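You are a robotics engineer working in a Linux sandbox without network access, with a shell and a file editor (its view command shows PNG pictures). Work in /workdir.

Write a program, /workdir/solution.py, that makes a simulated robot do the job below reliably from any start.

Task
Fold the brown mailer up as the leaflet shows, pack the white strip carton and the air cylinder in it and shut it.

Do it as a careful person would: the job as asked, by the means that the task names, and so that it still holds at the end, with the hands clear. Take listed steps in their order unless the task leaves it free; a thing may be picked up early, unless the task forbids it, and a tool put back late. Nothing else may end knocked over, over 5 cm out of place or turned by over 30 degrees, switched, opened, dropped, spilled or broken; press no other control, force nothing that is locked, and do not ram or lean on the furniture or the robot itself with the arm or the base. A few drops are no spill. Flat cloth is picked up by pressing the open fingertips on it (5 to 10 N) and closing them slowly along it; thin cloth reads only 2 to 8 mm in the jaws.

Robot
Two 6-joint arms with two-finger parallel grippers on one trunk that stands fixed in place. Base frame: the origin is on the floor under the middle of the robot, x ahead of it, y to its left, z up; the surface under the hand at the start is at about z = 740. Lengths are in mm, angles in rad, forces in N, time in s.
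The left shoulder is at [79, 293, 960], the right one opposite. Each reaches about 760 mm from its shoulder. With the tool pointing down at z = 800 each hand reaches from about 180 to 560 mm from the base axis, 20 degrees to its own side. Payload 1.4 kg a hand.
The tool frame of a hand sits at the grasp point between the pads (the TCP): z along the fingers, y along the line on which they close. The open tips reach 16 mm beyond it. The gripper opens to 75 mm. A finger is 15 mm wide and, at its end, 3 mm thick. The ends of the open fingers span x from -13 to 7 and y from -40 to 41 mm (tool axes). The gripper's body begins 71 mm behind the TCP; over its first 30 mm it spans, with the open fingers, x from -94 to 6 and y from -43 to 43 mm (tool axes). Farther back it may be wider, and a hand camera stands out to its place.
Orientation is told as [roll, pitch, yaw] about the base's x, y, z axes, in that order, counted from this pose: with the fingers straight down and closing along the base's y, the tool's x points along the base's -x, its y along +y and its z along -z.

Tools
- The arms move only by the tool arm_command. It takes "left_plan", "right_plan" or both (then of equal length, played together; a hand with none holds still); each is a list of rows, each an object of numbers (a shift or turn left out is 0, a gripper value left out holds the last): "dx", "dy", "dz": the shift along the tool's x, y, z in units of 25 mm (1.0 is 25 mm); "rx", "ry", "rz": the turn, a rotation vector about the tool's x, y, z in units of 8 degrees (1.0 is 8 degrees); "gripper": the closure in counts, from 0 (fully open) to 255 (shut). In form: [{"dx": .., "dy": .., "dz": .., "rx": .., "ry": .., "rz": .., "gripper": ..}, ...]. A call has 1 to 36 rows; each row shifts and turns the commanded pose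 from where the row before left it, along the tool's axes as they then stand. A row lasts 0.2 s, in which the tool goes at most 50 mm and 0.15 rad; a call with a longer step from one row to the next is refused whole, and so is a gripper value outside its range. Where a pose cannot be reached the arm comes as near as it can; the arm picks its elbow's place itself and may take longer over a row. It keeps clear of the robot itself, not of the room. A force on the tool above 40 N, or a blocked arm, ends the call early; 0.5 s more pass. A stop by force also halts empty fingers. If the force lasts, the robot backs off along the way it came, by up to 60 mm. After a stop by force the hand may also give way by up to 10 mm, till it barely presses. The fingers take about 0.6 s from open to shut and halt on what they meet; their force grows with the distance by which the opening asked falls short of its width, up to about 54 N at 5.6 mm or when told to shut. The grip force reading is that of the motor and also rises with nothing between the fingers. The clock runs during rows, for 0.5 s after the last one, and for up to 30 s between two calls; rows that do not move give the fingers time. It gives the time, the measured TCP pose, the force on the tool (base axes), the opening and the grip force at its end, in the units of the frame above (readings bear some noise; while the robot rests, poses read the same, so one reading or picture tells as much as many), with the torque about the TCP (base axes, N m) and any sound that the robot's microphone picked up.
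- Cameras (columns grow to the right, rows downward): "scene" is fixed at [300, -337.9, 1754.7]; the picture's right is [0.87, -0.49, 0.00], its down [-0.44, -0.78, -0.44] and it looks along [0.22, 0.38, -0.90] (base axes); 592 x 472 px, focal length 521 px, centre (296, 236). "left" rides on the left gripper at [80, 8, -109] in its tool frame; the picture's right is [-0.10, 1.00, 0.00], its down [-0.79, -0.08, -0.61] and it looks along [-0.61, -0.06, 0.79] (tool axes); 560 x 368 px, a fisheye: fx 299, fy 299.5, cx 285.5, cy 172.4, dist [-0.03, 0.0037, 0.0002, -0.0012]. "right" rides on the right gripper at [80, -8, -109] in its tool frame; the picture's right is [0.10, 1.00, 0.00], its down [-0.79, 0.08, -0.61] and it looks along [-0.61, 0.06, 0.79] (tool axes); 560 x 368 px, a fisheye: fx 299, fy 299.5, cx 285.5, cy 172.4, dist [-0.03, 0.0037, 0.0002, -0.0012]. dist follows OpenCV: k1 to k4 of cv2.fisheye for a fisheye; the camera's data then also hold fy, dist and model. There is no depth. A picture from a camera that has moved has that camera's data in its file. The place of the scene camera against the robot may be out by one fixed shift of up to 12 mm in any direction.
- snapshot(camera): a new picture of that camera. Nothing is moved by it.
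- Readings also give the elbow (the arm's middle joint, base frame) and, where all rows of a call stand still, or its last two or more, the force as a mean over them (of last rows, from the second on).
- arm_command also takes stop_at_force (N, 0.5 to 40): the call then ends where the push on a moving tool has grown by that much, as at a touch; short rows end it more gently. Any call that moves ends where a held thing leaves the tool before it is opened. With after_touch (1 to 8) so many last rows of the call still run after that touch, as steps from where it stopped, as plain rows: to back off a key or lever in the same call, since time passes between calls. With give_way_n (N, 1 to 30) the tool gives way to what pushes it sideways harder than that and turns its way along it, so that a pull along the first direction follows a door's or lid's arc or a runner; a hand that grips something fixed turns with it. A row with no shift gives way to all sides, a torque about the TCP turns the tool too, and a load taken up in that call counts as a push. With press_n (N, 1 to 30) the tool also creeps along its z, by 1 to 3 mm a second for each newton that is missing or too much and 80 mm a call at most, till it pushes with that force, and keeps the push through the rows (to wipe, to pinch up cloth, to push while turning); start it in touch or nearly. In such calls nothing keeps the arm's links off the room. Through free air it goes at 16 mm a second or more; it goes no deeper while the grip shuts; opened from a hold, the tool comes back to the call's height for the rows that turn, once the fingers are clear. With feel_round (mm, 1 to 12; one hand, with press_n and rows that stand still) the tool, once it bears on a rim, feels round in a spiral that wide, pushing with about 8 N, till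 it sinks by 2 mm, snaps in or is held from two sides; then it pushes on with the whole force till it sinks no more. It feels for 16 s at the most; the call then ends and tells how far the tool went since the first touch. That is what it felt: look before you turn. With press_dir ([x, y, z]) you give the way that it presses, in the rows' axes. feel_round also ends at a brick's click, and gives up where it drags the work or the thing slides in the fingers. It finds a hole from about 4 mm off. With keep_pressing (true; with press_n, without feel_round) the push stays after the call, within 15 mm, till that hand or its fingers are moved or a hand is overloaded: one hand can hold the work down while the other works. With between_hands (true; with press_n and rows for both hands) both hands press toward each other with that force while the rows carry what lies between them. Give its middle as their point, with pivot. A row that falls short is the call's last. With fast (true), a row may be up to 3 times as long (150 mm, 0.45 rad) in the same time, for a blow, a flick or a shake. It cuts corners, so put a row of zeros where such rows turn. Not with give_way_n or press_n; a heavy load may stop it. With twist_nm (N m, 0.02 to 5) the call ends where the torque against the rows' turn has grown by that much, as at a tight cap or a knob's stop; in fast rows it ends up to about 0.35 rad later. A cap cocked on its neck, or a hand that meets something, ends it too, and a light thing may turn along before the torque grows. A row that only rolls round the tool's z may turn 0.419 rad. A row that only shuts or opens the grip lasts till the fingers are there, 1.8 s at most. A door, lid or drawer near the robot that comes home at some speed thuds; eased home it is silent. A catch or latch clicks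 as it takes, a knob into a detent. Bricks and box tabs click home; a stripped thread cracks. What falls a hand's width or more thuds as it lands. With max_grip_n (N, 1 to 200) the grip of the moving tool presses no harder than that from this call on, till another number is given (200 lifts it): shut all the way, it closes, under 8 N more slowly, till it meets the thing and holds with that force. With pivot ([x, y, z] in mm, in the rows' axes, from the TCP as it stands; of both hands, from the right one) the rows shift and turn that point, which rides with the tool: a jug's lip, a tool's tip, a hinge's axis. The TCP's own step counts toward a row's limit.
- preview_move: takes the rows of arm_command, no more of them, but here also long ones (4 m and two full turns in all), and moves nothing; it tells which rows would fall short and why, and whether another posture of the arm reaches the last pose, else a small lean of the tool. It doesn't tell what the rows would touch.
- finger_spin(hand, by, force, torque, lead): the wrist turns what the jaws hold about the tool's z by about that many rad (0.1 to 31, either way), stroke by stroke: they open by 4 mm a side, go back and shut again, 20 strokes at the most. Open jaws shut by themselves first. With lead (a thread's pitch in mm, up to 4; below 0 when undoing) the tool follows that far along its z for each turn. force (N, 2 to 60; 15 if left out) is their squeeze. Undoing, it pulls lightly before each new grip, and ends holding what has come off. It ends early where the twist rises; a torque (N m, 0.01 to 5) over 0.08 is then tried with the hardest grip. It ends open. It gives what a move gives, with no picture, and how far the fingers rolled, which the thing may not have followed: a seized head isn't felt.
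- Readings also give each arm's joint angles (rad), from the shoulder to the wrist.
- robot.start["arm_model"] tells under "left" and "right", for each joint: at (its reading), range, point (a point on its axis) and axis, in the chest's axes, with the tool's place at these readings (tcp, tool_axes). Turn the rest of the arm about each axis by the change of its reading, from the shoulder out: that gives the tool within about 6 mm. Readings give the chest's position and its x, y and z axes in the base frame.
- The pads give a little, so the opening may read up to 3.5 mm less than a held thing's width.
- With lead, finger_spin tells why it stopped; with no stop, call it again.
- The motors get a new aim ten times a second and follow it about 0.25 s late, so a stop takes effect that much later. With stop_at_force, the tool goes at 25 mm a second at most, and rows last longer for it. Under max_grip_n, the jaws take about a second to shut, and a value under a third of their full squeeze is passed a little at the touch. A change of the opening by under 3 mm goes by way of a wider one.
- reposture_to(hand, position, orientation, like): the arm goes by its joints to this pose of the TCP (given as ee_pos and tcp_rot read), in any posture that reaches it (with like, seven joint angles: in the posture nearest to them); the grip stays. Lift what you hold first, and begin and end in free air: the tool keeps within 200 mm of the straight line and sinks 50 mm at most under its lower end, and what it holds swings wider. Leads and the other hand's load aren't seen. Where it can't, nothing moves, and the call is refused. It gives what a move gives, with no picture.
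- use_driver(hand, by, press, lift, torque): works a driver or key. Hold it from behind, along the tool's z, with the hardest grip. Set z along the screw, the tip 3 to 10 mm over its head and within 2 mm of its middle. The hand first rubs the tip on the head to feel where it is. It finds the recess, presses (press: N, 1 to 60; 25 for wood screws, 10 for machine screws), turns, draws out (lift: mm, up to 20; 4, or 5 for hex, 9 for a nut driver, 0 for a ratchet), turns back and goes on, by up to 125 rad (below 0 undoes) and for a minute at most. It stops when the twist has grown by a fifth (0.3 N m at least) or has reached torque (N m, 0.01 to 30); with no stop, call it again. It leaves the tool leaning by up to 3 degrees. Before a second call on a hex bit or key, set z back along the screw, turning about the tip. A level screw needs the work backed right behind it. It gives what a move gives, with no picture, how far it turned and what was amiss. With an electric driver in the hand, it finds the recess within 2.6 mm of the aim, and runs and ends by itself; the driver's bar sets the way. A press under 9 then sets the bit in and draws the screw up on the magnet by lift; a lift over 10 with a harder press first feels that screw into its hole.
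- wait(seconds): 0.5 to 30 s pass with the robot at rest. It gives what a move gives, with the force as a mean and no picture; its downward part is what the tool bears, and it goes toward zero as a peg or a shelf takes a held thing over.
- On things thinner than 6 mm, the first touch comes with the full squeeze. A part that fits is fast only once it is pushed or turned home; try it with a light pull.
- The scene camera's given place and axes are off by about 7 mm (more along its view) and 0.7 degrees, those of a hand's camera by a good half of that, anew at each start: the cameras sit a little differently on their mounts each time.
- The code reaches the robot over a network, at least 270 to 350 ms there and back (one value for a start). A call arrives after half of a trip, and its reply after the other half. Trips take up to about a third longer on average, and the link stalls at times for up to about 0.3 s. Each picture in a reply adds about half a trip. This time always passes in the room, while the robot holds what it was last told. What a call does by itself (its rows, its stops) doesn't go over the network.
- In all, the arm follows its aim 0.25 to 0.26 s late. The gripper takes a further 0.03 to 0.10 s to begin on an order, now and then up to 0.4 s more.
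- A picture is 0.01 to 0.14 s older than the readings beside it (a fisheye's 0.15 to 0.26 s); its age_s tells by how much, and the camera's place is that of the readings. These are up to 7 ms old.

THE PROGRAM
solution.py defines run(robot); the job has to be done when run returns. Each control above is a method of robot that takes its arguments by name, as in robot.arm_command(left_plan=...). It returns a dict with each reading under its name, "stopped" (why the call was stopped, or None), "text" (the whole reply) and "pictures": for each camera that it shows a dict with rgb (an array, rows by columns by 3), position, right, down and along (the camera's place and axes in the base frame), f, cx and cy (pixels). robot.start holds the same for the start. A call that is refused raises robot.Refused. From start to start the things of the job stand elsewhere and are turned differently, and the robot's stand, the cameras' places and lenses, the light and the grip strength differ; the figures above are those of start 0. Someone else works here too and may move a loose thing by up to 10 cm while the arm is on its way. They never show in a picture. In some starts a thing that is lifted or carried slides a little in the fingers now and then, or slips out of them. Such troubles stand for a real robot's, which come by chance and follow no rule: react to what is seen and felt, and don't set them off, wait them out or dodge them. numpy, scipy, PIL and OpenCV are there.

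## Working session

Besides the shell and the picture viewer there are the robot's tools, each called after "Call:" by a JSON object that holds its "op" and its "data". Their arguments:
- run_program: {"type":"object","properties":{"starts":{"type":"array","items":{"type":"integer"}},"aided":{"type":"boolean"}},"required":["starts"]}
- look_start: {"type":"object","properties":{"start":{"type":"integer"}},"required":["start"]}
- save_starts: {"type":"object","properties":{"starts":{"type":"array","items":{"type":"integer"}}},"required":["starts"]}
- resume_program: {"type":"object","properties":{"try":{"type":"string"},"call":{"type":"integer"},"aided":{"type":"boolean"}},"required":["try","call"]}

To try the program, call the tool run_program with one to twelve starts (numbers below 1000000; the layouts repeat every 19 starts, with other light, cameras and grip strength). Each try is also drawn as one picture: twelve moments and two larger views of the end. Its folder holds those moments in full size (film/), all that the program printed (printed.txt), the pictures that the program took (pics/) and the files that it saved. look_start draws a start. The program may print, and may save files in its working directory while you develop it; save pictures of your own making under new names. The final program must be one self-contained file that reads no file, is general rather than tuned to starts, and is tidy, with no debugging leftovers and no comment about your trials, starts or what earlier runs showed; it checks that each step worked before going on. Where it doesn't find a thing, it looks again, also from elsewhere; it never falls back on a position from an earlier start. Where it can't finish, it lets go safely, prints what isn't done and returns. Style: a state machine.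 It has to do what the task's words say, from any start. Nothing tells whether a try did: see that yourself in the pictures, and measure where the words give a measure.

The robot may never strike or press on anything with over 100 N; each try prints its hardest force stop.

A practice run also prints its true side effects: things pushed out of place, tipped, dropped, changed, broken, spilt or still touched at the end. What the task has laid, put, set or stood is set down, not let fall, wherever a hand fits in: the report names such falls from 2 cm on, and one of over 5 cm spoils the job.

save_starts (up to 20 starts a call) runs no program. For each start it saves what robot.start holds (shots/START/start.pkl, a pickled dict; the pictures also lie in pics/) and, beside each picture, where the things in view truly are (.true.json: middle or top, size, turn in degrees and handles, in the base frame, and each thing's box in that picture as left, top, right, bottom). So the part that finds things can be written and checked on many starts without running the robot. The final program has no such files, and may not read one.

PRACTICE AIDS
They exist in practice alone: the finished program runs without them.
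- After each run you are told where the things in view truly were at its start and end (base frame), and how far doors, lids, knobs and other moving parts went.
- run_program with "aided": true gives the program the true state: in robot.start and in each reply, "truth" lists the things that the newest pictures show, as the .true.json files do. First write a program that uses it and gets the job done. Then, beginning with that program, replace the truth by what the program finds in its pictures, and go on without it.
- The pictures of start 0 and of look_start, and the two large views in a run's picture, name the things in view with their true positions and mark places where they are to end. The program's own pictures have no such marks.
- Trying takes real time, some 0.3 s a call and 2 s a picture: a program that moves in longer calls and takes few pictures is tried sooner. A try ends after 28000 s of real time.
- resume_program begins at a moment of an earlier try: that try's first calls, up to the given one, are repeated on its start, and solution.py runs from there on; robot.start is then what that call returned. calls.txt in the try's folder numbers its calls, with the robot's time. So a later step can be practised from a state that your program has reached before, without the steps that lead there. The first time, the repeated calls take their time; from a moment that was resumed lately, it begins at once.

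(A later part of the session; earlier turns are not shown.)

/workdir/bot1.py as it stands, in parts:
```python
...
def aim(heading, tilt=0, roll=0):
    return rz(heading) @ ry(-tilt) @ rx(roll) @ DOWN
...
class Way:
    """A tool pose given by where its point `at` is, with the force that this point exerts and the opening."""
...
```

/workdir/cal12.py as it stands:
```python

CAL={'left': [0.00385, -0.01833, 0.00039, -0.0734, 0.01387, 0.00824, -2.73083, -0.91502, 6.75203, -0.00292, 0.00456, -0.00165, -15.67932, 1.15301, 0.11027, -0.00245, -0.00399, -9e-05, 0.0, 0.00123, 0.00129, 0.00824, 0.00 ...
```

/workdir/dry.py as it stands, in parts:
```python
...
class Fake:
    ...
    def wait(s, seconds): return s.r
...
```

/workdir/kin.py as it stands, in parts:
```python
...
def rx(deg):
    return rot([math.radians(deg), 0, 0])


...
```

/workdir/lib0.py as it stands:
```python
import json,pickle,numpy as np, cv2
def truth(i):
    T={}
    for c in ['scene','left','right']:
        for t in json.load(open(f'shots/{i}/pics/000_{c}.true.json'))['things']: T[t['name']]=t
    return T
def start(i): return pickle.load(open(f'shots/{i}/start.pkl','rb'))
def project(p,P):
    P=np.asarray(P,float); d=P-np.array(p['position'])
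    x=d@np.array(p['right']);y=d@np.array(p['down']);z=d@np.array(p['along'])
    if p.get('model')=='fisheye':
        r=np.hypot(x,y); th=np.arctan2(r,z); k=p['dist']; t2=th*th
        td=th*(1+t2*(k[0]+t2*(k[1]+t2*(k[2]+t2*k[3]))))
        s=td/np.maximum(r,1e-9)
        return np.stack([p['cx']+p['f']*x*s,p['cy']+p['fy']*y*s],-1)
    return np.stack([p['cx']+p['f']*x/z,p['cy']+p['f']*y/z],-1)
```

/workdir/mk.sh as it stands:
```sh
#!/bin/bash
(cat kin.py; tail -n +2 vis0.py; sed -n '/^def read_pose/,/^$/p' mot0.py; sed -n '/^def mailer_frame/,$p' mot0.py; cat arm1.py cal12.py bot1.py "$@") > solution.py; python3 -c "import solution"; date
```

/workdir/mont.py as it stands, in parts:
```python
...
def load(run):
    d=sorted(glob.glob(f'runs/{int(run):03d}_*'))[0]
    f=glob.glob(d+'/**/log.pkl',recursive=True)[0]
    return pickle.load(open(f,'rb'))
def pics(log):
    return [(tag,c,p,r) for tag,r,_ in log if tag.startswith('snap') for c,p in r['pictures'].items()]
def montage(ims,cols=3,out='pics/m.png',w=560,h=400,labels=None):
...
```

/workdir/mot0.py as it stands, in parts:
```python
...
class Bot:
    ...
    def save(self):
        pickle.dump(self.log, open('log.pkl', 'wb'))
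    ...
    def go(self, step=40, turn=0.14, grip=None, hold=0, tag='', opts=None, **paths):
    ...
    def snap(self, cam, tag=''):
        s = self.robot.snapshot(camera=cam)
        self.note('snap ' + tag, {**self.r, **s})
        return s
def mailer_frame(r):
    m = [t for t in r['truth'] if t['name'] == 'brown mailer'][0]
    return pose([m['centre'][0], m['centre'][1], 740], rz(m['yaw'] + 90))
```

Call:
{"op": "run_program", "data": {"starts": [12], "aided": true}}

```text
start 12: the program crashed; ended at 14 s after 9 calls; force stops 0; side effects: spares box is still touched; picture: runs/015_start12/film.png
truly, at the start (base frame, mm): brown mailer middle [295.0, -13.0, 741.0], turned -88.0 degrees; white strip carton middle [498.0, -335.0, 750.0], turned -36.0 degrees; brown mailer inside top [299.0, -12.0, 743.0], turned -88.0 degrees; air cylinder middle [407.0, 323.0, 749.0], turned 85.0 degrees; green plug gauge middle [432.0, -528.0, 782.0], turned -90.0 degrees; red plug gauge middle [432.0, -458.0, 782.0], turned -90.0 degrees; yellow oil bottle middle [462.0, -602.0, 790.0], turned -90.0 degrees; brown mailer left outer wall middle [290.0, 122.0, 741.0], turned to -0.0 degrees (shut 90.0, open 0.0); brown mailer left wall top middle [289.0, 157.0, 741.0], turned to 0.0 degrees (shut 90.0, open 0.0); brown mailer left back ear middle [380.0, 116.0, 741.0], turned to 0.0 degrees (shut 90.0, open 0.0); brown mailer left inner wall middle [288.0, 191.0, 741.0], turned to 0.0 degrees (shut 90.0, open 0.0); brown mailer left front ear middle [202.0, 111.0, 741.0], turned to -0.0 degrees (shut 90.0, open 0.0); brown mailer back wall middle [385.0, -10.0, 741.0], turned to -0.0 degrees (shut 90.0, open 0.0); brown mailer left lid wing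 middle [471.0, 108.0, 741.0], turned to 0.0 degrees (shut 90.0, open 0.0); brown mailer front wall middle [204.0, -15.0, 741.0], turned to 0.0 degrees (shut 90.0, open 0.0); brown mailer lid middle [474.0, -7.0, 741.0], turned to -0.0 degrees (shut 90.0, open 0.0)
truly, at the end (base frame, mm): brown mailer middle [295.0, -13.0, 741.0], turned -88.0 degrees; white strip carton middle [498.0, -335.0, 750.0], turned -36.0 degrees; brown mailer inside top [299.0, -13.0, 743.0], turned -88.0 degrees; air cylinder middle [407.0, 323.0, 749.0], turned 85.0 degrees; brown mailer left inner wall middle [288.0, 191.0, 742.0], turned to -0.1 degrees (shut 90.0, open 0.0); brown mailer right outer wall middle [299.0, -148.0, 741.0], turned to 0.0 degrees (shut 90.0, open 0.0); brown mailer left wall top middle [289.0, 157.0, 742.0], turned to -0.0 degrees (shut 90.0, open 0.0); brown mailer right back ear middle [388.0, -136.0, 741.0], turned to 0.0 degrees (shut 90.0, open 0.0); brown mailer right wall top middle [300.0, -182.0, 742.0], turned to -0.0 degrees (shut 90.0, open 0.0); brown mailer left outer wall middle [290.0, 122.0, 742.0], turned to 0.1 degrees (shut 90.0, open 0.0); brown mailer back wall middle [385.0, -10.0, 741.0], turned to 0.0 degrees (shut 90.0, open 0.0); brown mailer right front ear middle [210.0, -142.0, 742.0], turned to 0.0 degrees (shut 90.0, open 0.0); brown mailer front wall middle [204.0, -16.0, 742.0], turned to 0.0 degrees (shut 90.0, open 0.0); brown mailer left front ear middle [202.0, 111.0, 742.0], turned to -0.0 degrees (shut 90.0, open 0.0); brown mailer right inner wall middle [301.0, -217.0, 742.0], turned to -0.0 degrees (shut 90.0, open 0.0); brown mailer left back ear middle [380.0, 116.0, 742.0], turned to 0.0 degrees (shut 90.0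, open 0.0)
truly, parts that move: brown mailer left outer wall turns from 90 (shut) to 0 (open) degrees: -0 at the start, -0 to 0.1 on the way, 0.1 at the end; brown mailer left wall top turns from 90 (shut) to 0 (open) degrees: 0 at the start, 0 to 0 on the way, -0 at the end; brown mailer left back ear turns from 90 (shut) to 0 (open) degrees: 0 at the start, 0 to 0 on the way, 0 at the end; brown mailer left inner wall turns from 90 (shut) to 0 (open) degrees: 0 at the start, -0.1 to 0 on the way, -0.1 at the end; brown mailer left front ear turns from 90 (shut) to 0 (open) degrees: -0 at the start, -0 to -0 on the way, -0 at the end; brown mailer back wall turns from 90 (shut) to 0 (open) degrees: -0 at the start, -0 to -0 on the way, 0 at the end; brown mailer left lid wing turns from 90 (shut) to 0 (open) degrees: 0 at the start, 0 to 0 on the way, 0 at the end; brown mailer front wall turns from 90 (shut) to 0 (open) degrees: 0 at the start, 0 to 0 on the way, 0 at the end
1  l(5,243,14)(1.3,242.1,12.6)F(-1,-1,1)w30 r(10,-70,16)(9.7,-69.8,15.0)F(-1,-0,1)w0 M(295,-13,0,2,t0)
  snap 0 scene  M(295,-13,0,2,t0)
3 down l(5,243,0)(4.8,243.5,1.5)F(-1,0,4)w30 r(10,-70,2)(11.6,-71.7,1.5)F(-1,-2,16)w0 M(295,-13,0,2,t0)
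4 in l(5,235,0)(6.4,232.8,3.0)F(0,7,2)w30 M(295,-13,0,2,t0)
  snap 1 left  M(295,-13,0,2,t0)
6 lift l(5,235,5)(6.4,232.3,4.5)F(1,4,-1)w30 M(295,-13,0,2,t0)
7 lift l(5,235,9)(-1.9,219.8,16.2)F(1,-0,-2)w30 M(295,-13,0,2,t0)
  snap 2 left  M(295,-13,0,2,t0)
STOPPED None ["left row 2 (row 2: the arm would meet the robot's body; short by 2.0 mm and 0.052 rad)"]
Traceback (most recent call last):
  File "solution.py", line 353, in run
    b.go(left=[Way((5, 235, 9), aim(8, 20, -50), P, (0, -4, 0))], turn=.07, tag='yaw')
    ~~~~^^^^^^^^^^^^^^^^^^^^^^^^^^^^^^^^^^^^^^^^^^^^^^^^^^^^^^^^^^^^^^^^^^^^^^^^^^^^^^
  File "solution.py", line 324, in go
    if short and self.strict: raise RuntimeError('short')
                              ^^^^^^^^^^^^^^^^^^^^^^^^^^^
RuntimeError: short
```

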